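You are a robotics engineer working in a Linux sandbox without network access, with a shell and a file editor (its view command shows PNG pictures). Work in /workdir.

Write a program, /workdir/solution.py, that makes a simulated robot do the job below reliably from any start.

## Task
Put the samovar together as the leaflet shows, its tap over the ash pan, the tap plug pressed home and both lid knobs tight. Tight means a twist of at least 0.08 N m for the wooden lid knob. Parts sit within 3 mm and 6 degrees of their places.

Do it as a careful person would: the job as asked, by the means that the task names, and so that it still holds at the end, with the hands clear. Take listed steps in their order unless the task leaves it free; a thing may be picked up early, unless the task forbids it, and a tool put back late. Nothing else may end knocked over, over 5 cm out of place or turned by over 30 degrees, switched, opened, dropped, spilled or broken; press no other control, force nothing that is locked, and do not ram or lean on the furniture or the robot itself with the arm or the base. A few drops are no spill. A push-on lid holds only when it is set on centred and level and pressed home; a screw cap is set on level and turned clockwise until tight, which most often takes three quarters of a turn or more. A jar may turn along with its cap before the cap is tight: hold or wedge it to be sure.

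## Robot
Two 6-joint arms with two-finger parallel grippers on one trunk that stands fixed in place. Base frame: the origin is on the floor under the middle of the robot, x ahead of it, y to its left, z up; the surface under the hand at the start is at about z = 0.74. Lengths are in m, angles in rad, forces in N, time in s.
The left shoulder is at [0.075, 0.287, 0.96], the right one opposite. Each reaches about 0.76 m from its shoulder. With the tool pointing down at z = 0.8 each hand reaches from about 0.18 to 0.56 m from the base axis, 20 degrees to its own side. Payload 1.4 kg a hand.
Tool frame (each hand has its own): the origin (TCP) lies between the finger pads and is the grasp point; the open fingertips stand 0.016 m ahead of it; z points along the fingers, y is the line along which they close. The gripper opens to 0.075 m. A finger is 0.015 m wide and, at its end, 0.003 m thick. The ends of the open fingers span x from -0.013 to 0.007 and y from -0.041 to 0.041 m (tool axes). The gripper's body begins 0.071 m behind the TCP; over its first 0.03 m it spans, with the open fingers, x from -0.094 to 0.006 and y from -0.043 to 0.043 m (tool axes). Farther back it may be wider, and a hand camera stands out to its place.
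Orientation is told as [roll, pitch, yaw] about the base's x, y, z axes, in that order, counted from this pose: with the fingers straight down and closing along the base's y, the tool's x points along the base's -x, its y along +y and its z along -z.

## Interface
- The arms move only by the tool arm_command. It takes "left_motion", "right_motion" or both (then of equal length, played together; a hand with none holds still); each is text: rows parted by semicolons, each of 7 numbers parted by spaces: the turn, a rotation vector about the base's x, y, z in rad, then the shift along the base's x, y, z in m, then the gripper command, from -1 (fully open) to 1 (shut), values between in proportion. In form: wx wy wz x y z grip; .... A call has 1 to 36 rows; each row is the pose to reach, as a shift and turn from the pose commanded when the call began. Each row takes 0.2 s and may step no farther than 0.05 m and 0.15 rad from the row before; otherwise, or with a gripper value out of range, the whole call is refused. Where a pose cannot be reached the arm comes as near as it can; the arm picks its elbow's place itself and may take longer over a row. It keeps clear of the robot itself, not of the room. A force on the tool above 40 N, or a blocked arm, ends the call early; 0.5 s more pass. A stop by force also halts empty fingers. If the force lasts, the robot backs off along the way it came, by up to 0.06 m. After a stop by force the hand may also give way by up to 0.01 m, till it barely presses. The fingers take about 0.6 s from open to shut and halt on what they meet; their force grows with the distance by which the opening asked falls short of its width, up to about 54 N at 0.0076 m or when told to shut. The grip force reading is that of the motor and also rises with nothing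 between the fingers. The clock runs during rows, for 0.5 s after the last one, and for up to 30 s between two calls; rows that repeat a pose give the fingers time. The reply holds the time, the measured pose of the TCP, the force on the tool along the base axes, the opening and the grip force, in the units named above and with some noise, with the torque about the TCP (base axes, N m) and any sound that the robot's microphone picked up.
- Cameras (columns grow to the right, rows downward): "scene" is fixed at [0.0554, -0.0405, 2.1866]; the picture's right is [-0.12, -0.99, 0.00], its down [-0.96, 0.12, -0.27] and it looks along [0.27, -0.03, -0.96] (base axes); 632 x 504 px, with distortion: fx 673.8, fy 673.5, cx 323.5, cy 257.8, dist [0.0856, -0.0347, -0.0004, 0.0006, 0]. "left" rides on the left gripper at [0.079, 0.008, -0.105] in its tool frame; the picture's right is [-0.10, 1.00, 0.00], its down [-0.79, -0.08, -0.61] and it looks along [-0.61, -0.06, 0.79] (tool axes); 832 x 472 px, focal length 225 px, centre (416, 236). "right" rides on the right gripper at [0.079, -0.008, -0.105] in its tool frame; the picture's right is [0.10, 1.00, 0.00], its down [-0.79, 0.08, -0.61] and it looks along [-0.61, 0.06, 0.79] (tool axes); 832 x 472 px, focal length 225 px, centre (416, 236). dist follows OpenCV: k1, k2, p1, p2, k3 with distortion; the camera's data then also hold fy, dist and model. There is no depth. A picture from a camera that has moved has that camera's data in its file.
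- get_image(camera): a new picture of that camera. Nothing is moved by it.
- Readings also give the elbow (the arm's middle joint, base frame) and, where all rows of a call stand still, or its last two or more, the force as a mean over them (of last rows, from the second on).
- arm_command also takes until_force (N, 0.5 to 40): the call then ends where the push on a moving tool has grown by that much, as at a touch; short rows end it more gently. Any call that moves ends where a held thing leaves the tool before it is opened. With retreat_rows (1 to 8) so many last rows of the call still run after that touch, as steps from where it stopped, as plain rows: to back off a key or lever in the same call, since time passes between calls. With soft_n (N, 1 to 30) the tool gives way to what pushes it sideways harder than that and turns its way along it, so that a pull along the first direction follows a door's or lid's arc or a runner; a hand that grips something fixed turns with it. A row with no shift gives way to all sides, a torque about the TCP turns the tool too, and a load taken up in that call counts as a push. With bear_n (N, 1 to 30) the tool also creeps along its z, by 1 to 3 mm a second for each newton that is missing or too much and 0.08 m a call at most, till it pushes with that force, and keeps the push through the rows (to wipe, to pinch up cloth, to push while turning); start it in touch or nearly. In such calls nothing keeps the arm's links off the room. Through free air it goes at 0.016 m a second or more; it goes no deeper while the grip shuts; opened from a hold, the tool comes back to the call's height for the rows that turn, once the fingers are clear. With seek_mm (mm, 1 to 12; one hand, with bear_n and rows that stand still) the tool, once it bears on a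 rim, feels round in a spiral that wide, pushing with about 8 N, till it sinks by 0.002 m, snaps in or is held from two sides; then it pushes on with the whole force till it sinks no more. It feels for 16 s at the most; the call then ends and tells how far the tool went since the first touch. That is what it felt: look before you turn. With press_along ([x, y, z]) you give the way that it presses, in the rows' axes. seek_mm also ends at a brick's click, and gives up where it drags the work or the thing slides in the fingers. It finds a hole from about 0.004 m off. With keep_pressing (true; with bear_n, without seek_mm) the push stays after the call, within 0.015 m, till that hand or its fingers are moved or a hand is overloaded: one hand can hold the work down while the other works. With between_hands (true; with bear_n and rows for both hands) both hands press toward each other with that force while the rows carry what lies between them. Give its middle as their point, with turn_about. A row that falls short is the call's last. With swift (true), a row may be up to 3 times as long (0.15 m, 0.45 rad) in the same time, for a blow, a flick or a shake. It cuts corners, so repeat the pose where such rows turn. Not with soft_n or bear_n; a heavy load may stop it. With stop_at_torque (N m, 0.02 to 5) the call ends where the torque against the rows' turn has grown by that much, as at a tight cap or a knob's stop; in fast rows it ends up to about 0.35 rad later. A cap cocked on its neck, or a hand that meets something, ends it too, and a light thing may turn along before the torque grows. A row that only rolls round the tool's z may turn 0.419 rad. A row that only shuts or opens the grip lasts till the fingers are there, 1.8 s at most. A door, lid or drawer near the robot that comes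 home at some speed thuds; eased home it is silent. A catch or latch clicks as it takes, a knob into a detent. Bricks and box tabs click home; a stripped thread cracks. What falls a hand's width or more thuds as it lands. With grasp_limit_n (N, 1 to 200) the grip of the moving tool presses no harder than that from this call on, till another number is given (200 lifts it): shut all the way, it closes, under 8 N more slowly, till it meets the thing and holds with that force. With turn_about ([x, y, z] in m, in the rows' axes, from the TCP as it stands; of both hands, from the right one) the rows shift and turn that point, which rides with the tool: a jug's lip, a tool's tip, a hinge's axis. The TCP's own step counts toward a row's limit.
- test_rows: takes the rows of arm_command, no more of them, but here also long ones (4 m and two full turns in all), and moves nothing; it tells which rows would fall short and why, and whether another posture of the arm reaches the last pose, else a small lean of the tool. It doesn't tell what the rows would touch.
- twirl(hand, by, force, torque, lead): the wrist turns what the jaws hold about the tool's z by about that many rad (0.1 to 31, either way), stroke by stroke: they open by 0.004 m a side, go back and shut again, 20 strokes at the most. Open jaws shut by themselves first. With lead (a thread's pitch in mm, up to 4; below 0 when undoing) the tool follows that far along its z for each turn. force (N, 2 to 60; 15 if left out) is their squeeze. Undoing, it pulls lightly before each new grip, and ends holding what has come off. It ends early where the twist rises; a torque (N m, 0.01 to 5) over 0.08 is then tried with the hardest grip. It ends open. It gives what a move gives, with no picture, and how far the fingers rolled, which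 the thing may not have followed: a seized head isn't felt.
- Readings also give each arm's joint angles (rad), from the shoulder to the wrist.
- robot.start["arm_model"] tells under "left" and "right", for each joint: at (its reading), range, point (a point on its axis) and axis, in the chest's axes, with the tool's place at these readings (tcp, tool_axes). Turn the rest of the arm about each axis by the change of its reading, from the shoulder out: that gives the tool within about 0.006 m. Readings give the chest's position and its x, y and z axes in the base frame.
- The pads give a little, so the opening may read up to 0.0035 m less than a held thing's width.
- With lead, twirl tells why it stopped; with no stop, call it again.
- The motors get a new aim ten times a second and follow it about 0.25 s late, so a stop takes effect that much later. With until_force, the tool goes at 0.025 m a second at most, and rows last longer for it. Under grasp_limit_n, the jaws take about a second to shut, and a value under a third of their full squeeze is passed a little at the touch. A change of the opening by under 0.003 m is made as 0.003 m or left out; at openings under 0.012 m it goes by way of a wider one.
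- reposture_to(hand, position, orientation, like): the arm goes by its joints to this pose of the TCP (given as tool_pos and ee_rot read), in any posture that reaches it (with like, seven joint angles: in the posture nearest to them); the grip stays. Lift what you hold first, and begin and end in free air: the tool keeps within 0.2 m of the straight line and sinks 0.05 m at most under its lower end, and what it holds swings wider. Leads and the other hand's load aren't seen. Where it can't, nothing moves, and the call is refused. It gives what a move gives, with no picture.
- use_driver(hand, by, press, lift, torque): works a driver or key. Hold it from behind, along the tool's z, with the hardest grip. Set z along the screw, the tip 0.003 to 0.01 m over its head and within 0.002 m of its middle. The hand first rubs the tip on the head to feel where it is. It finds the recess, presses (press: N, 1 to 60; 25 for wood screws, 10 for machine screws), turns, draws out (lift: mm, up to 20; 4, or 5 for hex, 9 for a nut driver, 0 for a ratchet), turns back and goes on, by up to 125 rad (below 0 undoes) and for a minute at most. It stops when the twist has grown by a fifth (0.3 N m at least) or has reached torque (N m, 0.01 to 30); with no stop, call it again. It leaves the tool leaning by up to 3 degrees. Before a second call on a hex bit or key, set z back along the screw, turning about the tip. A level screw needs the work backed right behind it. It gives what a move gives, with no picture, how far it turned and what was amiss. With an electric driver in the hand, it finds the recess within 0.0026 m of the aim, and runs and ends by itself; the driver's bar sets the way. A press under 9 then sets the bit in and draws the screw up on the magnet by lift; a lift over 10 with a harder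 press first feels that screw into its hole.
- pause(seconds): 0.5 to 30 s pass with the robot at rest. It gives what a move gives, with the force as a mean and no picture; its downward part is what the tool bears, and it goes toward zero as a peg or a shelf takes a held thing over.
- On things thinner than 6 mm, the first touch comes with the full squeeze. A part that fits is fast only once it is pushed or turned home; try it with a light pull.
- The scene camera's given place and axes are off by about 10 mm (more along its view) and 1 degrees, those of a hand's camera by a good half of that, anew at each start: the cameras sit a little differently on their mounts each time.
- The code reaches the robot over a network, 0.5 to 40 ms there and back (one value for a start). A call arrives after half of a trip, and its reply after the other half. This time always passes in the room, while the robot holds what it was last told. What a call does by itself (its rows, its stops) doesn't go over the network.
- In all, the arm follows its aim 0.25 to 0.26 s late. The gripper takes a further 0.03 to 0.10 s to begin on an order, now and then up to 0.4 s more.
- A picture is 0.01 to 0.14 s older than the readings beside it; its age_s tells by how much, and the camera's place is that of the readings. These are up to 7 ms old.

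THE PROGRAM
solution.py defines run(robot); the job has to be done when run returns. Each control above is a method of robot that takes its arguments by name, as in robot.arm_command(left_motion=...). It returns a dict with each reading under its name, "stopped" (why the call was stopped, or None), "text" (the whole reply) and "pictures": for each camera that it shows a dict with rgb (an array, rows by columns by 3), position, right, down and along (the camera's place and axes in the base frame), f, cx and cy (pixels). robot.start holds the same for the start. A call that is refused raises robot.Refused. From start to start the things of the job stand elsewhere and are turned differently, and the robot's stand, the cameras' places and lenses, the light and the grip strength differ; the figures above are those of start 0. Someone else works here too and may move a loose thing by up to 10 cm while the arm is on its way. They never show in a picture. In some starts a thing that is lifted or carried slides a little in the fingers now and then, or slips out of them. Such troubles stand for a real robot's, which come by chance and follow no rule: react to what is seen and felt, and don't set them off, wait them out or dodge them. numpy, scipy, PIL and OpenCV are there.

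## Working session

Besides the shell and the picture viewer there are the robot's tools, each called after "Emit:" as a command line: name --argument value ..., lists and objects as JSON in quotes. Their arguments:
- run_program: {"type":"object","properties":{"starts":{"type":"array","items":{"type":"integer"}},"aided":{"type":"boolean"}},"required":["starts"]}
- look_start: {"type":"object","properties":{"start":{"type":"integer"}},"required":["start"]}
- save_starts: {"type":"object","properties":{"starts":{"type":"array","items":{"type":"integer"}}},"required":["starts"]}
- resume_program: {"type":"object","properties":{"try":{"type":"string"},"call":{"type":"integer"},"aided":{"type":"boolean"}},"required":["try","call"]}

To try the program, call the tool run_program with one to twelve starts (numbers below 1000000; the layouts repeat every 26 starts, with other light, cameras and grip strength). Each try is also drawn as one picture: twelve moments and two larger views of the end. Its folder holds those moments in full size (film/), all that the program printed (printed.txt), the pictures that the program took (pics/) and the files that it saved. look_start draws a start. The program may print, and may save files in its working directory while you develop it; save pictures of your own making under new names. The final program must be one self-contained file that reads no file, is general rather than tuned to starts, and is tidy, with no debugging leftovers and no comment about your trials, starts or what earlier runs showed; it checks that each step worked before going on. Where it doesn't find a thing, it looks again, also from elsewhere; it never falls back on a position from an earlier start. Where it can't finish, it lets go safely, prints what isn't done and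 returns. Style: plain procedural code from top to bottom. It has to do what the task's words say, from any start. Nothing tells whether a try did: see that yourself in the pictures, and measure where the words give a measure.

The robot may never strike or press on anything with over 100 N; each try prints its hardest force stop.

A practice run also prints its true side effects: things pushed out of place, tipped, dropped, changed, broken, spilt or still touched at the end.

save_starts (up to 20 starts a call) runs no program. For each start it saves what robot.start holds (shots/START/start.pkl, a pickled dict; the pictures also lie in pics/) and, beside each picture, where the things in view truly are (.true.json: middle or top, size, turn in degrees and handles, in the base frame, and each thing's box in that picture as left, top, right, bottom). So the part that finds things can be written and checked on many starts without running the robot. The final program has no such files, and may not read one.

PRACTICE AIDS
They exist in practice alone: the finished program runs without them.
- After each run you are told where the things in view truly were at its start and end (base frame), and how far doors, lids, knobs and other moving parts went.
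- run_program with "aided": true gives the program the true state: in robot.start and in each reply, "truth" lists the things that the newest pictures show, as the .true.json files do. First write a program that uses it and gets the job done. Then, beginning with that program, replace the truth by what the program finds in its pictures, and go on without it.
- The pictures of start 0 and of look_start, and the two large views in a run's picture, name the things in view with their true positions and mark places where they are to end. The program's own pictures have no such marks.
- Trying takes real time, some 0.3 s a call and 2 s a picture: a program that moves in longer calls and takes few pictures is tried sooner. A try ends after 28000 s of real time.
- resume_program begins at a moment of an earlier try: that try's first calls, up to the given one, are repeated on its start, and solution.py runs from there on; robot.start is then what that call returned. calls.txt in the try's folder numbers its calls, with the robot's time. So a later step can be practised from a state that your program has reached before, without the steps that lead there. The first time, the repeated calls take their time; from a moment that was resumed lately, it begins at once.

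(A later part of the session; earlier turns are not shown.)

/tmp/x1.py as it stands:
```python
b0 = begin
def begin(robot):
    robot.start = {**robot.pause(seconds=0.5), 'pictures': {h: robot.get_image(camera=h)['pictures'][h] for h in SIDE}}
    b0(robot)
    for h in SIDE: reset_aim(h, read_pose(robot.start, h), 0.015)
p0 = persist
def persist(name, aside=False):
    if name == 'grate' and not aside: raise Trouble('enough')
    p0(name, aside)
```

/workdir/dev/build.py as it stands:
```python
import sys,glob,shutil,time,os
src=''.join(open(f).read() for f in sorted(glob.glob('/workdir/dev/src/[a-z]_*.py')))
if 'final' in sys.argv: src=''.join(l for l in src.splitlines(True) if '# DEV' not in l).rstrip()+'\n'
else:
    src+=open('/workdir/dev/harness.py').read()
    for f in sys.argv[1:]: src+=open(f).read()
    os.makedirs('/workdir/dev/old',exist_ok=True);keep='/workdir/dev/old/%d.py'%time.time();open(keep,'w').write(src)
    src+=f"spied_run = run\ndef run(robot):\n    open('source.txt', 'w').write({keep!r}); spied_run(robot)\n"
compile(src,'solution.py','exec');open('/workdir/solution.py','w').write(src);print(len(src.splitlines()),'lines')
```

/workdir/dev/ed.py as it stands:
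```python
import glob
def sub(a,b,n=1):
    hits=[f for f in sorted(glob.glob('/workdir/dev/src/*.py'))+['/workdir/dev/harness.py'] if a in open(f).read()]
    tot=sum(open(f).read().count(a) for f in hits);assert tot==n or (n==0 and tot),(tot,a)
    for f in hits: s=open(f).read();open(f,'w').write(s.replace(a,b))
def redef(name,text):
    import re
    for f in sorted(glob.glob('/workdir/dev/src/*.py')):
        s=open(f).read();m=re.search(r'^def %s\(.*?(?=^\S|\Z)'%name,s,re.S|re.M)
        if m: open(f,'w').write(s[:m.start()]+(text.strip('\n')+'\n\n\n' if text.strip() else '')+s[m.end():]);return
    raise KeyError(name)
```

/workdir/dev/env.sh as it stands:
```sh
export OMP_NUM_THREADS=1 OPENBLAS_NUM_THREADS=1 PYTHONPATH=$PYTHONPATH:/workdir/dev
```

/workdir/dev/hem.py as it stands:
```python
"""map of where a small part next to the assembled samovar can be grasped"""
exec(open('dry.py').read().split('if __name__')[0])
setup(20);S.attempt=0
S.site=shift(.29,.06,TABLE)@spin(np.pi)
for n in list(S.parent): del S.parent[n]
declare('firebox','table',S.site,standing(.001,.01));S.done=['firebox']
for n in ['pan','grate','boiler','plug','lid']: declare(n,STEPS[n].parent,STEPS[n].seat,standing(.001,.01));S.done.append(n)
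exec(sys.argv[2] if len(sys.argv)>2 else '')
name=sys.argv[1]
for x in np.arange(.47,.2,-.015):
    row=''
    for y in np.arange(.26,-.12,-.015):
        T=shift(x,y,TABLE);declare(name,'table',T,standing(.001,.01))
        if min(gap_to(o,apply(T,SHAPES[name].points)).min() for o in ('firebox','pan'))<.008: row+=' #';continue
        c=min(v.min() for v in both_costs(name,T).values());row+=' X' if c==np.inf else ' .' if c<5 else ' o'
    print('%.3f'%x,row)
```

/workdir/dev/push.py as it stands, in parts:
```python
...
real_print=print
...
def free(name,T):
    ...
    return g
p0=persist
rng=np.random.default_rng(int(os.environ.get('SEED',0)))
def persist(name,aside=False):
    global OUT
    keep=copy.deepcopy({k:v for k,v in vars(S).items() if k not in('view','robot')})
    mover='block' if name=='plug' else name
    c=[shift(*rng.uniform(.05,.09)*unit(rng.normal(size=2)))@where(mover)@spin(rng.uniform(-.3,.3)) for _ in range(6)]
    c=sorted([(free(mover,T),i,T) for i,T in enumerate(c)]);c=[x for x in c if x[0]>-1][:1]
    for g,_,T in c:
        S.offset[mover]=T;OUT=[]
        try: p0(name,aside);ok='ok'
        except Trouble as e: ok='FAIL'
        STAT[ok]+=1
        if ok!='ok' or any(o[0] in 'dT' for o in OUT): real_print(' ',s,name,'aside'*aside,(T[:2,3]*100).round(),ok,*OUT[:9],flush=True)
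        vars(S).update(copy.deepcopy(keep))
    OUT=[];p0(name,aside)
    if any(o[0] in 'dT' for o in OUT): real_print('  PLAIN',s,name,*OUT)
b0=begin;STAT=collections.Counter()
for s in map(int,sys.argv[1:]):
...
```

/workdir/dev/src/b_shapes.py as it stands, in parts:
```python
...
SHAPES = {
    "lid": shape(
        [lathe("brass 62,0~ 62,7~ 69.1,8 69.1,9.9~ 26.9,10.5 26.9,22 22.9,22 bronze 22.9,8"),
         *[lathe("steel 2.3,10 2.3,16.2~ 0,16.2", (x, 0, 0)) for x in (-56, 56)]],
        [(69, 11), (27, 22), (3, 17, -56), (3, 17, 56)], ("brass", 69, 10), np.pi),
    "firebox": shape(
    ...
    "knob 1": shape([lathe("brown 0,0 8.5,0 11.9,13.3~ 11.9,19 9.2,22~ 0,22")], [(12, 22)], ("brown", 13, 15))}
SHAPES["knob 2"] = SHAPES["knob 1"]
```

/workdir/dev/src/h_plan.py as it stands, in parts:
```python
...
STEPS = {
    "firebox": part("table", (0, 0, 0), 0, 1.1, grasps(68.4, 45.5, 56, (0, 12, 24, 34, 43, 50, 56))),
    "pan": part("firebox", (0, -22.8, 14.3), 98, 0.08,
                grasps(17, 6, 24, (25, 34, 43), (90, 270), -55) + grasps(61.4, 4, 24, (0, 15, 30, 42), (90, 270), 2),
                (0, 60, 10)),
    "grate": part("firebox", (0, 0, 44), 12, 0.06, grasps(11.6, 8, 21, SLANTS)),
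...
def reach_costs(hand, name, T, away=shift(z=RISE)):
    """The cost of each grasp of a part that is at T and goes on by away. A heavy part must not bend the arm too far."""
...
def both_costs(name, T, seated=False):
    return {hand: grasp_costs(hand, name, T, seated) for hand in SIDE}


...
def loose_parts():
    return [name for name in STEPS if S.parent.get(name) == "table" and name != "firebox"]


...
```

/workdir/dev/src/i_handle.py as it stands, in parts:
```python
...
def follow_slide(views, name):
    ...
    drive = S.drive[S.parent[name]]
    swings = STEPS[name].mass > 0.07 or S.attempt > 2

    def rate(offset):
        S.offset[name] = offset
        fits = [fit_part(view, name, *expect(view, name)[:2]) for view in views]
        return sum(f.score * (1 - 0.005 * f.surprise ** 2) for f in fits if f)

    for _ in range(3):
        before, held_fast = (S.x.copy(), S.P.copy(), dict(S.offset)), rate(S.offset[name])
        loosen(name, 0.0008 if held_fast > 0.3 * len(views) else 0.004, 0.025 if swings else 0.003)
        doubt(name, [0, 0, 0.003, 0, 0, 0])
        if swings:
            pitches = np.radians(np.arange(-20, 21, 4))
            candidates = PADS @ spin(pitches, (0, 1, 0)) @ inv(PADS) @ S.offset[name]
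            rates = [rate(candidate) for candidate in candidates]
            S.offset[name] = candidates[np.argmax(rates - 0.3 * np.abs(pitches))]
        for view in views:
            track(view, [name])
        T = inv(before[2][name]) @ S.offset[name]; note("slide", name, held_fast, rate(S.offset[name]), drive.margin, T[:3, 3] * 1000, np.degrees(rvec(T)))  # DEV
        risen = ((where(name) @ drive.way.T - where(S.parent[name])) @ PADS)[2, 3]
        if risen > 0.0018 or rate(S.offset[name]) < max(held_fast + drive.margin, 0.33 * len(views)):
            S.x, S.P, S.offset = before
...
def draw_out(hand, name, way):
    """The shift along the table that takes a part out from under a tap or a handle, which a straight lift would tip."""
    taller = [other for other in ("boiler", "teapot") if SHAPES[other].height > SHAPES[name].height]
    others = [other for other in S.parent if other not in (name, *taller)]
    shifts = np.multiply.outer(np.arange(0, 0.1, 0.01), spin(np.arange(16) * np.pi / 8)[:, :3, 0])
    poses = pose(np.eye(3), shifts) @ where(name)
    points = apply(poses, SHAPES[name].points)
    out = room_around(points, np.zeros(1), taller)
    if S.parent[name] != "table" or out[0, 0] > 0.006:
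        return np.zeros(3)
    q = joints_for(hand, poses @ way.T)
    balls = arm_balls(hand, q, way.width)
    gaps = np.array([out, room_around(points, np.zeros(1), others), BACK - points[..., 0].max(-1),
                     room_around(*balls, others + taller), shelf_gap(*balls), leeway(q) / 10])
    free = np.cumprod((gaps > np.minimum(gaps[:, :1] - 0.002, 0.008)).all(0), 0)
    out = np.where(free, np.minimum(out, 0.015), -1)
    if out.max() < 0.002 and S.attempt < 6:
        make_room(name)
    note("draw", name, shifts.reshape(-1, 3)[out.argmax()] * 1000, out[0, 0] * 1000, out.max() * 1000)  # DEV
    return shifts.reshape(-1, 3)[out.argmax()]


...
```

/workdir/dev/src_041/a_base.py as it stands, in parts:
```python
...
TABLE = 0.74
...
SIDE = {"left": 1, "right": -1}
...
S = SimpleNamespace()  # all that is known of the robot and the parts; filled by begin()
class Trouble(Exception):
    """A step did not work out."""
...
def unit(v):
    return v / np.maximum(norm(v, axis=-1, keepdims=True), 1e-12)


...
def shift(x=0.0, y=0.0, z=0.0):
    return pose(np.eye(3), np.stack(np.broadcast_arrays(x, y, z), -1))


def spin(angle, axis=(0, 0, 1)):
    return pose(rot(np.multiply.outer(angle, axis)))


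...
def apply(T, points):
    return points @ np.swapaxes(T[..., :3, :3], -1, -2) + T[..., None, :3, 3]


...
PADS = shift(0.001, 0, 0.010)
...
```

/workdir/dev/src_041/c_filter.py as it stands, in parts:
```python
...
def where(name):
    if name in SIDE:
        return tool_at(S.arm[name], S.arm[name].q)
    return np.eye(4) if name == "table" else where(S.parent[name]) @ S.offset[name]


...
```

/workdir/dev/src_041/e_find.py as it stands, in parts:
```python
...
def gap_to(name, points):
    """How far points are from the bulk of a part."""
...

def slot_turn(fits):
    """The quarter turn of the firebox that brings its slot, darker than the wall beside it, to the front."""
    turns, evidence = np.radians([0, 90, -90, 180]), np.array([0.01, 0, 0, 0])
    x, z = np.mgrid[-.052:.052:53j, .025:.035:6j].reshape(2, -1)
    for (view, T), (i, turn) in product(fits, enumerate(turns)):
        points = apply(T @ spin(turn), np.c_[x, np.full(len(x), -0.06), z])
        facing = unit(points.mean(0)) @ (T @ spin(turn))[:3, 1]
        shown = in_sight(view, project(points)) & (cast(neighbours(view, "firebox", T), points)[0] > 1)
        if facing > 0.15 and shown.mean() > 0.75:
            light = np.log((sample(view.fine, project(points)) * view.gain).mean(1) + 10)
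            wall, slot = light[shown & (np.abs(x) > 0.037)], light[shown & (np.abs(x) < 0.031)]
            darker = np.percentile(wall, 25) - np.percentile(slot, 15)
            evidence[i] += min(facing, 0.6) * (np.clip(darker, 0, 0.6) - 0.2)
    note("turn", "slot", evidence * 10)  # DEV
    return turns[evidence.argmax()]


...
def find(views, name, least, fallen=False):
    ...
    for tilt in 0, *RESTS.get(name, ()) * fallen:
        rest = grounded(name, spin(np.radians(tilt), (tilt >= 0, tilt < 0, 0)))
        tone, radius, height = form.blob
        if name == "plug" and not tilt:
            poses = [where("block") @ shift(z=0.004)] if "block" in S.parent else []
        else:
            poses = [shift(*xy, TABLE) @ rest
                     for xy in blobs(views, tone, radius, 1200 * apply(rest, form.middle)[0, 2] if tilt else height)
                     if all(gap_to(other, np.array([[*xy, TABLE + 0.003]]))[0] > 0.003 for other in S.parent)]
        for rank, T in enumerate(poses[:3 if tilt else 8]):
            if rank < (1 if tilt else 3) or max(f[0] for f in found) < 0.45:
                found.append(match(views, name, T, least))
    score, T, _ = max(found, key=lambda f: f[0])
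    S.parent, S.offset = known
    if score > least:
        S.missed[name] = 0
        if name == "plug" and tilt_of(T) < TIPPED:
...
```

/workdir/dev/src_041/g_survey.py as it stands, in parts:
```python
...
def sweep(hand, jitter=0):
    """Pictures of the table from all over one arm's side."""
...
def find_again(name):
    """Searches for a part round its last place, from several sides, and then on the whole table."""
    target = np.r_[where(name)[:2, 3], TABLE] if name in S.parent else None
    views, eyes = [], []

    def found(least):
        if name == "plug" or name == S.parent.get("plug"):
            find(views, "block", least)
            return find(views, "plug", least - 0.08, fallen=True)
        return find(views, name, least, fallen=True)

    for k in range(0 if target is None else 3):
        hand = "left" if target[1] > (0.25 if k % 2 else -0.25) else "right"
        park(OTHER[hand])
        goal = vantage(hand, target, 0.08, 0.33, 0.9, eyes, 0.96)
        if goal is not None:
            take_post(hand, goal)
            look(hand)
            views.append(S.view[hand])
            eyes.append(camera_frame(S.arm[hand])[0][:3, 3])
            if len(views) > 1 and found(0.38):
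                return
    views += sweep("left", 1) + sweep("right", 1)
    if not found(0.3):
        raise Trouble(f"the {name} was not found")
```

Emit:
resume_program --try "041_start91" --call 31 --aided true

```text
start 91: the program ran to its end; ended at 196 s after 55 calls; force stops 0; side effects: none; picture: runs/043_start91/film.png
truly, at the start (base frame, m): samovar firebox middle [0.534, -0.012, 0.768], turned -89.0 degrees; ash pan middle [0.373, 0.145, 0.752], turned -31.0 degrees; fire grate middle [0.607, 0.432, 0.75], turned 65.0 degrees; brass boiler middle [0.556, 0.195, 0.826], turned -92.0 degrees; boiler lid middle [0.57, -0.181, 0.751], turned 106.0 degrees; teapot crown middle [0.385, -0.055, 0.759], turned -57.0 degrees; enamel teapot middle [0.536, -0.4, 0.778], turned 58.0 degrees; tea strainer middle [0.321, -0.367, 0.756], turned 3.0 degrees; enamel teapot lid middle [0.4, -0.299, 0.754], turned -178.0 degrees; tap plug middle [0.311, 0.272, 0.769], turned -126.0 degrees; wooden lid knob middle [0.416, 0.287, 0.751], turned 107.0 degrees; wooden lid knob middle [0.364, 0.37, 0.751], turned -120.0 degrees; key block middle [0.311, 0.272, 0.748], turned -126.0 degrees
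truly, at the end (base frame, m): samovar firebox middle [0.534, -0.012, 0.768], turned -89.0 degrees; ash pan middle [0.461, 0.18, 0.752], turned -32.0 degrees; fire grate middle [0.607, 0.432, 0.75], turned 65.0 degrees; brass boiler middle [0.556, 0.195, 0.826], turned -92.0 degrees; boiler lid middle [0.57, -0.181, 0.751], turned 106.0 degrees; teapot crown middle [0.385, -0.055, 0.759], turned -57.0 degrees; enamel teapot middle [0.536, -0.4, 0.778], turned 58.0 degrees; tea strainer middle [0.321, -0.367, 0.756], turned 3.0 degrees; enamel teapot lid middle [0.4, -0.299, 0.754], turned -178.0 degrees; tap plug middle [0.311, 0.272, 0.769], turned -126.0 degrees; wooden lid knob middle [0.416, 0.287, 0.751], turned 107.0 degrees; wooden lid knob middle [0.364, 0.37, 0.751], turned -120.0 degrees; key block middle [0.311, 0.272, 0.748], turned -126.0 degrees
Stopping, since the pan was not found. Not done: firebox, pan, grate, boiler, plug, lid, knob 1, knob 2, crown, teapot, strainer, cap
done 0 off:
calls 55 time 195.9 cpu 32
```

```bash
cd /workdir/dev; . env.sh; cat > e1.py <<'EOF'
from ed import *
sub('''SHAPES["knob 2"] = SHAPES["knob 1"]
''','''SHAPES["knob 2"] = SHAPES["knob 1"]
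OVERHANGING = ("boiler", "teapot")
''')
sub('''for other in ("boiler", "teapot") if SHAPES''','''for other in OVERHANGING if SHAPES''')
sub('''def slot_turn(fits):''','''def covers(name, xy):
    """Tells whether a part leaves no room for another at this place of the table, as it does under a tap or handle."""
    if name in OVERHANGING and norm(where(name)[:2, 3] - xy) > SHAPES[name].bulk[0, 0] + 0.003:
        return False
    return gap_to(name, np.array([[*xy, TABLE + 0.003]]))[0] < 0.003


def slot_turn(fits):''')
sub('''if all(gap_to(other, np.array([[*xy, TABLE + 0.003]]))[0] > 0.003 for other in S.parent)]''','''if not any(covers(other, xy) for other in S.parent)]''')
sub('''Tells whether a part leaves no room for another at this place of the table, as it does under a tap or handle.''','''Tells whether a part takes up this place of the table. Under a tap or a handle there is room for another.''')
sub('''    views += sweep("left", 1) + sweep("right", 1)
    if not found(0.3):
        raise Trouble(f"the {name} was not found")
''','''    for _ in range(3):
        views += sweep("left", 1) + sweep("right", 1)
        if found(0.3):
            return
        views.clear()
    raise Trouble(f"the {name} was not found")
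''')
EOF
python e1.py; python build.py /tmp/x1.py
```

```text
2410 lines
```

Emit:
resume_program --try "041_start91" --call 31 --aided true

```text
start 91: the program ran to its end; ended at 344 s after 154 calls; force stops 0; side effects: none; picture: runs/044_start91/film.png
truly, at the start (base frame, m): samovar firebox middle [0.534, -0.012, 0.768], turned -89.0 degrees; ash pan middle [0.373, 0.145, 0.752], turned -31.0 degrees; fire grate middle [0.607, 0.432, 0.75], turned 65.0 degrees; brass boiler middle [0.556, 0.195, 0.826], turned -92.0 degrees; boiler lid middle [0.57, -0.181, 0.751], turned 106.0 degrees; teapot crown middle [0.385, -0.055, 0.759], turned -57.0 degrees; enamel teapot middle [0.536, -0.4, 0.778], turned 58.0 degrees; tea strainer middle [0.321, -0.367, 0.756], turned 3.0 degrees; enamel teapot lid middle [0.4, -0.299, 0.754], turned -178.0 degrees; tap plug middle [0.311, 0.272, 0.769], turned -126.0 degrees; wooden lid knob middle [0.416, 0.287, 0.751], turned 107.0 degrees; wooden lid knob middle [0.364, 0.37, 0.751], turned -120.0 degrees; key block middle [0.311, 0.272, 0.748], turned -126.0 degrees
truly, at the end (base frame, m): samovar firebox middle [0.335, 0.026, 0.768], turned -179.0 degrees; ash pan middle [0.336, 0.049, 0.766], turned -179.0 degrees; fire grate middle [0.607, 0.432, 0.75], turned 65.0 degrees; brass boiler middle [0.556, 0.195, 0.826], turned -92.0 degrees; boiler lid middle [0.57, -0.181, 0.751], turned 106.0 degrees; teapot crown middle [0.359, -0.175, 0.759], turned -72.0 degrees; enamel teapot middle [0.536, -0.4, 0.778], turned 58.0 degrees; tea strainer middle [0.321, -0.367, 0.756], turned 3.0 degrees; enamel teapot lid middle [0.4, -0.299, 0.754], turned -178.0 degrees; tap plug middle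 [0.311, 0.272, 0.769], turned -126.0 degrees; wooden lid knob middle [0.416, 0.287, 0.751], turned 107.0 degrees; wooden lid knob middle [0.364, 0.37, 0.751], turned -120.0 degrees; key block middle [0.311, 0.272, 0.748], turned -126.0 degrees
gauge [-9.0 -1.0 -0.2] median 2.0 teapot(6mm -1deg) missing []
Trying again, since the right arm stopped in row 7 (right hand): the held thing left the tool.
Stopping, since enough. Not done: grate, boiler, plug, lid, knob 1, knob 2, crown, teapot, strainer, cap
done 2 off:
calls 154 time 344.4 cpu 40
```

```bash
cd /workdir/dev; grep -E " (draw|plan|TROUBLE|REPLY|hold|grip|find pan|down|follow)" ../runs/044_start91/notes.txt | awk '$1>=26 && $1<75' | cut -c1-190; grep -E "TROUBLE" ../runs/044_start91/notes.txt
```

```text
27 121 follow right 11 [5.0 -6.0 2.0 3.0 0.0 6.0] [1.0 -1.0 1.0 -1.0 1.0 1.0] 0.00 1
28 121 find pan [70.4 -48.2] [69.1 -45.4] tilt 0 toward 0 0.14 5
28 121 find pan [46.7 19.6] [45.2 17.7] tilt 0 toward 0 0.44 5
28 121 find pan [70.7 -20.0] [69.4 -17.2] tilt 0 toward 0 0.16 5
28 121 find pan [30.8 -37.7] [29.6 -37.9] tilt 0 toward 0 0.08 5
28 121 find pan [70.4 -37.4] [71.7 -40.1] tilt 0 toward 0 0.16 5
28 121 find pan [31.7 67.0] [32.0 68.4] tilt 0 toward 0 0.12 2
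28 121 find pan [70.7 -12.2] [70.9 -12.1] tilt 0 toward 0 0.15 5
28 121 find pan [87.8 -68.0] [83.4 -68.6] tilt 0 toward 0 0.13 5
28 121 plan crown 1.47 right 0.00 False [35.0 -18.0] [39.0 50.0 -10.0 48.0 1.0 -6.0] [24.0 34.0 19.0 35.0 1.0 -6.0]
29 147 follow right 13 [-3.0 -8.0 14.0 -9.0 -1.0 -1.0] [1.0 1.0 -1.0 -1.0 1.0 1.0] 0.00 1
31 148 follow right 4 [0.0 -3.0 10.0 -10.0 4.0 4.0] [1.0 -1.0 1.0 -1.0 -1.0 1.0] 0.00 1
33 149 follow right 4 [1.0 2.0 2.0 0.0 2.0 -1.0] [1.0 1.0 1.0 -1.0 1.0 1.0] 0.00 0
35 151 grip crown 59.80 60.00 53.20
37 153 follow right 7 [3.0 -4.0 1.0 -4.0 -2.0 -1.0] [-1.0 -1.0 -1.0 1.0 0.5 -1.0] 0.05 1
38 153 hold crown 59.80 [-1.3 -1.4 -0.4] [-0.3 0.3 0.2] tilt 0.55 z 33.59 mass 0.05
39 156 follow right 10 [-4.0 1.0 -4.0 5.0 -3.0 -0.0] [-1.0 -1.0 1.0 -1.0 1.0 1.0] 0.05 1
40 156 hold crown 59.80 [-1.3 -1.3 -0.4] [-0.3 0.3 0.1] tilt 0.41 z 34.40 mass 0.05
41 158 follow right 5 [-1.0 4.0 -7.0 7.0 -2.0 -1.0] [1.0 1.0 1.0 -1.0 -1.0 1.0] 0.05 1
42 160 follow right 6 [1.0 2.0 10.0 -17.0 2.0 0.0] [1.0 1.0 1.0 -1.0 -0.5 1.0] 0.05 0
42 160 down crown -0.13 0.03
43 161 follow right 3 [0.0 1.0 0.0 -2.0 -2.0 0.0] [0.5 0.5 0.5 -0.5 -0.2 0.5] 0.05 0
44 162 follow right 3 [1.0 0.0 0.0 0.0 0.0 2.0] [0.2 0.3 0.3 -0.5 -0.2 0.3] 0.05 0
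46 165 follow right 5 [1.0 -4.0 1.0 -1.0 0.0 1.0] [-1.0 -1.0 -1.0 1.0 -0.1 -1.0] 0.05 1
47 165 plan firebox -0.22 right 24.00 True [32.5 2.0] [31.0 58.0 -32.0 38.0 -5.0 -13.0] [55.0 43.0 -5.0 54.0 24.0 102.0]
48 168 follow right 13 [2.0 6.0 -9.0 2.0 -3.0 -4.0] [-1.0 1.0 -1.0 1.0 -1.0 -1.0] 0.05 1
50 170 follow right 4 [1.0 -2.0 3.0 1.0 2.0 -2.0] [1.0 1.0 1.0 -1.0 -1.0 -1.0] 0.05 1
52 172 follow right 6 [2.0 2.0 0.0 8.0 0.0 -0.0] [0.5 0.5 0.5 1.0 -1.0 -1.0] 0.05 1
53 174 follow right 7 [5.0 0.0 -4.0 -5.0 1.0 4.0] [1.0 0.3 1.0 0.5 1.0 1.0] 0.05 1
54 176 follow right 7 [5.0 2.0 0.0 2.0 1.0 0.0] [1.0 0.1 -1.0 0.0 0.5 0.5] 0.05 1
55 177 follow right 4 [-0.0 7.0 -7.0 8.0 -5.0 -4.0] [1.0 1.0 1.0 -1.0 1.0 1.0] 0.05 0
57 179 follow right 7 [0.0 3.0 0.0 1.0 2.0 -0.0] [0.5 1.0 0.3 -0.5 0.3 1.0] 0.05 0
58 181 follow right 7 [0.0 -2.0 4.0 -0.0 2.0 0.0] [0.3 0.5 1.0 -1.0 1.0 0.5] 0.05 0
59 182 grip firebox 65.50 68.40 53.00
61 185 REPLY arm_command stopped in row 7 (right hand): the held thing left the tool; the commanded pose is now the measured one ["right joints allow a turn about the tool's z of: [2.269, -1
61 185 TROUBLE the right arm stopped in row 7 (right hand): the held thing left the tool
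62 186 follow right 3 [0.0 0.0 0.0 0.0 0.0 0.0] [0.1 0.5 0.5 0.5 0.1 0.1] 1.10 0
64 190 follow right 7 [1.0 -3.0 8.0 1.0 3.0 3.0] [-1.0 1.0 -1.0 1.0 -1.0 -1.0] 1.10 1
65 192 follow right 6 [-1.0 4.0 -6.0 4.0 -1.0 2.0] [-1.0 1.0 -1.0 1.0 -1.0 -1.0] 1.10 1
66 198 follow right 19 [20.0 -10.0 17.0 3.0 17.0 16.0] [-1.0 -1.0 1.0 1.0 1.0 1.0] 1.10 1
67 202 follow left 17 [8.0 2.0 -3.0 3.0 1.0 6.0] [-1.0 1.0 -1.0 -1.0 -1.0 -1.0] 0.00 1
69 207 follow left 17 [0.0 -9.0 10.0 -1.0 4.0 -3.0] [1.0 -1.0 1.0 1.0 1.0 1.0] 0.00 1
70 213 follow right 16 [-4.0 10.0 -17.0 16.0 -2.0 -2.0] [1.0 1.0 -1.0 -1.0 -1.0 -1.0] 1.10 1
71 213 plan firebox 0.21 left 24.00 True [32.5 2.0] [-34.0 63.0 -41.0 43.0 -3.0 -6.0] [-42.0 33.0 13.0 38.0 23.0 77.0]
72 221 follow right 16 [-3.0 1.0 6.0 -3.0 -1.0 -4.0] [-1.0 -1.0 1.0 1.0 1.0 1.0] 1.10 1
73 227 follow left 20 [1.0 5.0 -23.0 17.0 1.0 1.0] [-1.0 1.0 1.0 -1.0 -1.0 -1.0] 0.00 1
61 185 TROUBLE the right arm stopped in row 7 (right hand): the held thing left the tool
```

```bash
cd /workdir/dev; grep -E " (draw|plan|TROUBLE|REPLY|hold|grip|down|follow|track boiler)" ../runs/044_start91/notes.txt | sed -n '/plan pan/,$p' | head -24 | cut -c1-170; echo; grep -E " (steer|track firebox)" ../runs/044_start91/notes.txt | awk '$1>=48 && $1<62' | cut -c1-150; grep -h "grip firebox" ../runs/04[02]_*/notes.txt | awk '{print $5}' | sort | uniq -c | tr '\n' ';'
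```

```text
97 259 plan pan 0.84 left 25.00 True [32.5 4.7] [-29.0 42.0 7.0 39.0 -26.0 -88.0] [-31.0 23.0 37.0 15.0 21.0 55.0]
97 259 draw pan [-70.0 0.0 0.0] -4.42 15.00
98 265 follow right 21 [-4.0 5.0 -8.0 6.0 3.0 -2.0] [-1.0 -1.0 -1.0 1.0 1.0 1.0] 1.10 1
99 270 follow left 19 [1.0 6.0 -11.0 11.0 6.0 0.0] [-1.0 1.0 -1.0 1.0 -1.0 -1.0] 1.20 1
100 270 track boiler True 0.67 0.90 0.37 658.96 0.68 [-0.3 -0.1 0.4 1.8 -0.8 0.0]
101 271 follow left 4 [2.0 -2.0 -1.0 -5.0 1.0 2.0] [1.0 1.0 1.0 -1.0 1.0 1.0] 1.19 1
102 271 track boiler True 0.62 0.89 0.31 601.87 1.37 [0.2 0.2 0.8 2.8 0.5 -0.2]
103 273 follow left 7 [2.0 0.0 3.0 0.0 2.0 0.0] [1.0 0.5 -1.0 -0.5 0.5 0.5] 1.20 1
104 274 follow left 4 [-1.0 3.0 -8.0 6.0 -1.0 1.0] [1.0 1.0 1.0 -1.0 1.0 -1.0] 1.20 0
105 274 track boiler True 0.68 0.85 0.25 597.31 0.72 [-0.1 -0.2 0.0 -0.5 0.6 2.1]
106 276 grip pan 17.50 17.00 53.00
107 276 track boiler True 0.65 0.87 0.31 550.63 0.60 [-0.1 -0.1 -0.1 -0.3 0.5 1.1]
108 281 follow left 22 [1.0 -1.0 2.0 1.0 -2.0 -0.0] [-1.0 -1.0 1.0 -1.0 1.0 -1.0] 0.08 0
109 284 follow left 7 [-2.0 1.0 -8.0 13.0 -1.0 -5.0] [1.0 -1.0 -1.0 1.0 -1.0 1.0] 0.08 1
110 284 track boiler True 0.60 0.92 0.63 509.24 0.71 [-0.5 -0.3 -0.1 0.2 -0.1 1.7]
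110 284 hold pan 17.50 [0.2 -0.3 0.7] [0.2 0.4 -0.4] tilt 0.19 z 33.92 mass 0.08
112 294 follow left 40 [2.0 3.0 3.0 -12.0 -2.0 0.0] [-1.0 1.0 1.0 -1.0 1.0 1.0] 0.08 1
113 294 hold pan 17.50 [0.3 -0.4 0.8] [0.2 0.4 -0.4] tilt 0.45 z 24.39 mass 0.08
114 300 follow right 21 [3.0 -2.0 9.0 -2.0 -2.0 -1.0] [1.0 1.0 1.0 -1.0 1.0 1.0] 1.10 1
115 300 track boiler True 0.62 0.89 0.55 452.48 0.77 [0.2 0.4 0.3 0.3 0.5 -1.7]
116 300 hold pan 17.50 [0.0 -0.2 0.5] [-0.1 0.7 -0.1] tilt 0.50 z 24.00 mass 0.08
117 302 follow left 5 [1.0 -1.0 3.0 0.0 -1.0 3.0] [-1.0 1.0 -1.0 -1.0 1.0 -1.0] 0.08 1
118 302 track boiler True 0.62 0.89 0.56 452.66 0.43 [0.0 0.1 0.1 0.0 0.0 -0.9]
119 302 hold pan 17.50 [0.1 -1.0 -3.1] [-3.5 0.6 -0.2] tilt 3.27 z 13.18 mass 0.08

49 168 track firebox True 0.68 0.97 1.00 1409.01 0.97 [-0.1 0.5 0.2 3.2 3.8 -0.3]
51 170 track firebox True 0.67 0.98 0.98 1388.22 1.46 [-0.7 -1.1 -0.3 -0.5 0.9 1.3]
51 170 steer right [-1.8 0.2 -0.7] [-0.2 0.1 0.2] 1.41
52 172 steer right [-2.2 -0.4 -1.5] [-0.6 0.2 -0.3] 1.85
53 174 steer right [1.2 3.6 2.7] [0.3 -0.5 0.1] 3.08
56 177 track firebox True 0.65 0.97 0.97 1331.75 1.37 [0.3 0.6 0.7 1.6 0.6 0.4]
56 177 steer right [-0.6 -0.0 -1.5] [-0.0 0.4 0.4] 1.17
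57 179 steer right [0.0 -1.3 -1.6] [-0.2 0.4 0.5] 1.40
58 181 steer right [0.0 -1.2 0.3] [-0.1 0.4 0.5] 0.94
60 182 track firebox True 0.66 0.97 0.95 1253.12 0.73 [-0.1 -0.5 -0.0 -2.1 3.0 3.0]
      1 65.30;      2 65.40;      6 65.50;      4 65.60;      5 67.60;      2 67.70;      6 67.80;
```

```bash
cd /workdir/runs; for f in 03[0-9]_*/notes.txt 04[0-9]_*/notes.txt; do awk -v f=${f%/*} '$3=="plan"||$3=="righting"{p=$4" "$5" "$6" "$7" "$8} $3=="grip"{g=$0; n=$1} /TROUBLE.*(left the tool|slipped out)/{print f, p, "|", g, "| +" $1-n, $9,$10}' $f; done 2>/dev/null | cut -c1-150; echo; grep -h "plan firebox" 03[67]_*/notes.txt 04[0-9]_*/notes.txt | awk '{print $7}' | sort | uniq -c | tr '\n' ';'
```

```text
030_start0 teapot 2.30 right 10.00 False | 675 1242 grip teapot 53.70 53.60 53.90 | +2 row 7
030_start15 strainer -0.25 right 48.00 True | 729 1362 grip strainer 52.00 55.20 54.70 | +4 row 7
031_start9 crown 1.54 right 0.00 False | 34 85 grip crown 60.10 60.00 56.80 | +4 row 9
031_start9 cap 2.17 right 10.00 False | 85 191 grip cap 12.50 13.30 57.30 | +4 row 23
032_start31 firebox -0.45 left 0.00 True | 59 122 grip firebox 65.50 68.40 55.00 | +2 row 9
032_start31 lid -0.59 right 24.00 True | 303 491 grip lid 55.00 55.00 55.00 | +2 row 7
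032_start31 lid -0.43 right 24.00 True | 325 534 grip lid 55.00 55.00 54.70 | +2 row 7
032_start31 crown -1.06 left 12.00 True | 697 1276 grip crown 61.10 60.00 54.40 | +2 row 7
034_start47 pan 3.03 left 15.00 False | 34 89 grip pan 61.50 61.40 60.20 | +4 row 8
035_start43 boiler 1.02 left 54.00 True | 162 275 grip boiler 42.50 44.00 55.20 | +2 row 10
035_start44 pan 2.38 left 0.00 False | 33 86 grip pan 61.50 61.40 58.90 | +2 row 7
035_start44 cap -0.37 right 35.00 True | 927 1678 grip cap 12.50 13.30 59.40 | +2 row 13
035_start46 knob 2 -0.72 left 0.00 | 509 981 grip knob 2 22.40 23.80 50.30 | +21 row 5
035_start46 knob 2 -0.72 left 0.00 | 546 1049 grip knob 2 22.40 23.80 50.50 | +10 row 4
035_start46 knob 2 -0.72 left 0.00 | 572 1099 grip knob 2 22.40 23.80 49.80 | +11 row 6
037_start62 pan 2.57 right 0.00 False | 37 95 grip pan 61.50 61.40 58.60 | +2 row 6
037_start65 crown -0.88 left 24.00 True | 728 1324 grip crown 60.10 60.00 52.00 | +4 row 5
037_start66 crown 1.50 right 0.00 False | 55 118 grip crown 60.50 60.00 56.70 | +2 row 6
037_start66 pan 0.10 left 25.00 True | 123 240 grip pan 17.40 17.00 57.60 | +4 row 6
040_start71 lid -0.47 right 24.00 True | 333 564 grip lid 53.60 55.00 51.70 | +2 row 6
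042_start104 lid -0.94 right 12.00 True | 275 422 grip lid 55.00 55.00 54.10 | +2 row 7
042_start104 teapot -0.62 right 20.00 True | 699 1280 grip teapot 53.70 53.60 53.40 | +12 row 7
044_start91 firebox -0.22 right 24.00 True | 59 182 grip firebox 65.50 68.40 53.00 | +2 row 7

     22 0.00;      1 12.00;     21 24.00;     13 34.00;      3 43.00;
```

```bash
cd /workdir/dev; . env.sh; sed -e 's/^p0=persist/p0=persist/' push.py | python - <<'EOF'
s=open('/workdir/dev/push.py').read()
a=s.index('def persist(name,aside=False):');b=s.index('b0=begin;STAT')
s=s[:a]+'''def persist(name,aside=False):
    if name!='plug':
      T0=S.offset[name];loose={n:S.parent[n] for n in loose_parts() if n!=name}
      for _ in range(8):
        T=shift(*rng.uniform(.05,.1)*unit(rng.normal(size=2)))@T0
        S.offset[name]=T0
        if free(name,T)==-1: continue
        S.offset[name]=T;STAT[name]+=1
        if min(c.min() for c in both_costs(name,T).values())==np.inf:
            for n in loose: del S.parent[n]
            if min(c.min() for c in both_costs(name,T).values())==np.inf:
                STAT[name+'!']+=1;real_print(s,name,(T[:2,3]*100).round(),'rel',((inv(S.site)@T)[:2,3]*100).round(),'block %.0f'%(norm((where('block')-T)[:2,3])*100),'reach',min(reach_costs(h,name,T).min() for h in SIDE)<np.inf,flush=True)
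            S.parent.update(loose)
      S.offset[name]=T0
    p0(name,aside)
'''+s[b:]
open('/workdir/dev/push2.py','w').write(s)
EOF
time timeout 575 python push2.py $(seq 0 25)
```

```text
1 knob 1 [29.0 10.0] rel [9.0 4.0] block 31 reach True
2 knob 1 [21.0 3.0] rel [9.0 -1.0] block 20 reach True
6 knob 1 [43.0 6.0] rel [-13.0 0.0] block 29 reach True
8 strainer [38.0 -8.0] rel [-10.0 -2.0] block 49 reach True
9 knob 1 [41.0 1.0] rel [-8.0 1.0] block 21 reach True
9 knob 1 [41.0 -3.0] rel [-9.0 5.0] block 24 reach True
9 knob 1 [41.0 1.0] rel [-8.0 1.0] block 21 reach True
10 knob 2 [38.0 18.0] rel [-2.0 -11.0] block 23 reach True
12 crown [41.0 7.0] rel [-10.0 3.0] block 28 reach True
15 pan [55.0 51.0] rel [-24.0 -39.0] block 17 reach False
15 pan [57.0 52.0] rel [-26.0 -40.0] block 18 reach False
19 strainer [45.0 10.0] rel [-14.0 -0.0] block 28 reach True
19 strainer [40.0 8.0] rel [-9.0 2.0] block 31 reach True
20 knob 1 [42.0 9.0] rel [-12.0 3.0] block 25 reach True
20 knob 2 [42.0 11.0] rel [-12.0 1.0] block 23 reach True
20 knob 2 [41.0 14.0] rel [-10.0 -2.0] block 20 reach True
real	9m35.008s
user	9m32.411s
sys	0m2.026s
```

```bash
cd /workdir/dev; . env.sh; cat > /tmp/under.py <<'EOF'
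def gap_to(name, points):
    p = apply(inv(where(name)), points)[..., None, :]
    bulk = SHAPES[name].bulk
    bottom = np.array([0,0,.104,.04]) if name=='boiler' else 0
    aside = norm(np.maximum(np.abs(p[..., :2] - bulk[:, 2:4]) - bulk[:, 4:], 0), axis=-1) - bulk[:, 0]
    above = np.maximum(p[..., 2] - bulk[:, 1], bottom-p[..., 2])
    return (np.hypot(np.maximum(aside, 0), np.maximum(above, 0)) + np.minimum(np.maximum(aside, above), 0)).min(-1)
def leaned(name,leans):
    ways=list(STEPS[name].ways)
    for l in np.radians(leans):
        for w in STEPS[name].ways:
            L=shift(*w.point)@spin(l,(np.cos(w.heading),np.sin(w.heading),0))@shift(*-w.point)
            ways.append(SimpleNamespace(**{**vars(w),'T':L@w.T}))
    STEPS[name].ways=ways
EOF
sed -i 's/np.arange(.47,.2,-.015)/np.arange(.44,.22,-.015)/; s/np.arange(.26,-.12,-.015)/np.arange(.2,-.03,-.015)/' hem.py
for n in 'knob 1' strainer; do python hem.py "$n" > /tmp/h0; python hem.py "$n" "exec(open('/tmp/under.py').read())" > /tmp/h1; python hem.py "$n" "exec(open('/tmp/under.py').read());leaned(sys.argv[1],(-10,10))" > /tmp/h2; python hem.py "$n" "exec(open('/tmp/under.py').read());leaned(sys.argv[1],(-20,20))" > /tmp/h3; paste /tmp/h0 /tmp/h1 /tmp/h2 /tmp/h3 | sed 's/ //g'; echo; done
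```

```text
0.440................	0.440................	0.440................	0.440................
0.425................	0.425................	0.425................	0.425................
0.410........XXX.....	0.410.........XX.....	0.410................	0.410................
0.395........XXXX....	0.395........XXXX....	0.395................	0.395................
0.380......XXXXXXX...	0.380......XXXXXX....	0.380........XXXX....	0.380.........XX.....
0.365......#########.	0.365......#########.	0.365......#########.	0.365......#########.
0.350.....##########.	0.350.....##########.	0.350.....##########.	0.350.....##########.
0.335....###########.	0.335....###########.	0.335....###########.	0.335....###########.
0.320...X###########.	0.320....###########.	0.320....###########.	0.320....###########.
0.305..X############.	0.305...############.	0.305...############.	0.305...############.
0.290...############.	0.290...############.	0.290...############.	0.290...############.
0.275..XX###########.	0.275...X###########.	0.275...X###########.	0.275....###########.
0.260..XX###########.	0.260...X###########.	0.260...X###########.	0.260...X###########.
0.245...XX##########.	0.245...XX##########.	0.245...XX##########.	0.245...XX##########.
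0.230....X##########.	0.230....X##########.	0.230.....##########.	0.230.....##########.

0.440................	0.440................	0.440................	0.440................
0.425.........XX.....	0.425................	0.425................	0.425................
0.410.........XX.....	0.410................	0.410................	0.410................
0.395........XXXX....	0.395........XXXX....	0.395.........XX.....	0.395.........X......
0.380.......XXXXXX...	0.380.......XXXXXX...	0.380........XXXX....	0.380........XXXX....
0.365....###########.	0.365....###########.	0.365....###########.	0.365....###########.
0.350....############	0.350....############	0.350....############	0.350....############
0.335...X############	0.335....############	0.335....############	0.335....############
0.320...#############	0.320...#############	0.320...#############	0.320...#############
0.305..##############	0.305..##############	0.305..##############	0.305..##############
0.290..##############	0.290..##############	0.290..##############	0.290..##############
0.275..##############	0.275..##############	0.275..##############	0.275..##############
0.260..X#############	0.260..X#############	0.260...#############	0.260...#############
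0.245.XXX############	0.245..XX############	0.245...X############	0.245...X############
0.230...X############	0.230...X############	0.230...X############	0.230...X############
```

```bash
cd /workdir/dev; . env.sh; cat > /tmp/lean.py <<'EOF'
def leaned(name,leans):
    STEPS[name].ways=[SimpleNamespace(**{**vars(w),'T':w.T@PADS@spin(l,(1,0,0))@inv(PADS)}) for l in (0,*leans) for w in STEPS[name].ways]
EOF
for n in 'knob 1' strainer cap; do python hem.py "$n" > /tmp/h0; python hem.py "$n" "exec(open('/tmp/lean.py').read());leaned(sys.argv[1],(-.35,-.18,.18,.35))" > /tmp/h1; python hem.py "$n" "exec(open('/tmp/under.py').read());exec(open('/tmp/lean.py').read());leaned(sys.argv[1],(-.35,-.18,.18,.35))" > /tmp/h2;  paste /tmp/h0 /tmp/h1 /tmp/h2 | sed 's/ //g'; echo; done
```

```text
0.440................	0.440................	0.440................
0.425................	0.425................	0.425................
0.410........XXX.....	0.410.........XX.....	0.410................
0.395........XXXX....	0.395.........XX.....	0.395................
0.380......XXXXXXX...	0.380.......XXXXXX...	0.380.........XX.....
0.365......#########.	0.365......#########.	0.365......#########.
0.350.....##########.	0.350.....##########.	0.350.....##########.
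0.335....###########.	0.335....###########.	0.335....###########.
0.320...X###########.	0.320....###########.	0.320....###########.
0.305..X############.	0.305..X############.	0.305...############.
0.290...############.	0.290...############.	0.290...############.
0.275..XX###########.	0.275..XX###########.	0.275....###########.
0.260..XX###########.	0.260..XX###########.	0.260...X###########.
0.245...XX##########.	0.245....X##########.	0.245....X##########.
0.230....X##########.	0.230.....##########.	0.230.....##########.

0.440................	0.440................	0.440................
0.425.........XX.....	0.425................	0.425................
0.410.........XX.....	0.410.........XX.....	0.410................
0.395........XXXX....	0.395.........XX.....	0.395.........X......
0.380.......XXXXXX...	0.380.......XXXXX....	0.380........XXXX....
0.365....###########.	0.365....###########.	0.365....###########.
0.350....############	0.350....############	0.350....############
0.335...X############	0.335...X############	0.335....############
0.320...#############	0.320...#############	0.320...#############
0.305..##############	0.305..##############	0.305..##############
0.290..##############	0.290..##############	0.290..##############
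0.275..##############	0.275..##############	0.275..##############
0.260..X#############	0.260..X#############	0.260...#############
0.245.XXX############	0.245..XX############	0.245..XX############
0.230...X############	0.230...o############	0.230...o############

0.440................	0.440................	0.440................
0.425................	0.425................	0.425................
0.410........XXX.....	0.410........XXX.....	0.410................
0.395........XXXX....	0.395........XXXX....	0.395........XXX.....
0.380.....##########.	0.380.....##########.	0.380.....##########.
0.365....############	0.365....############	0.365....############
0.350....############	0.350....############	0.350....############
0.335....############	0.335....############	0.335....############
0.320...#############	0.320...#############	0.320...#############
0.305..##############	0.305..##############	0.305..##############
0.290..##############	0.290..##############	0.290..##############
0.275.X##############	0.275..##############	0.275..##############
0.260..X#############	0.260..X#############	0.260...#############
0.245...X############	0.245....############	0.245....############
0.230....############	0.230....############	0.230....############
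```

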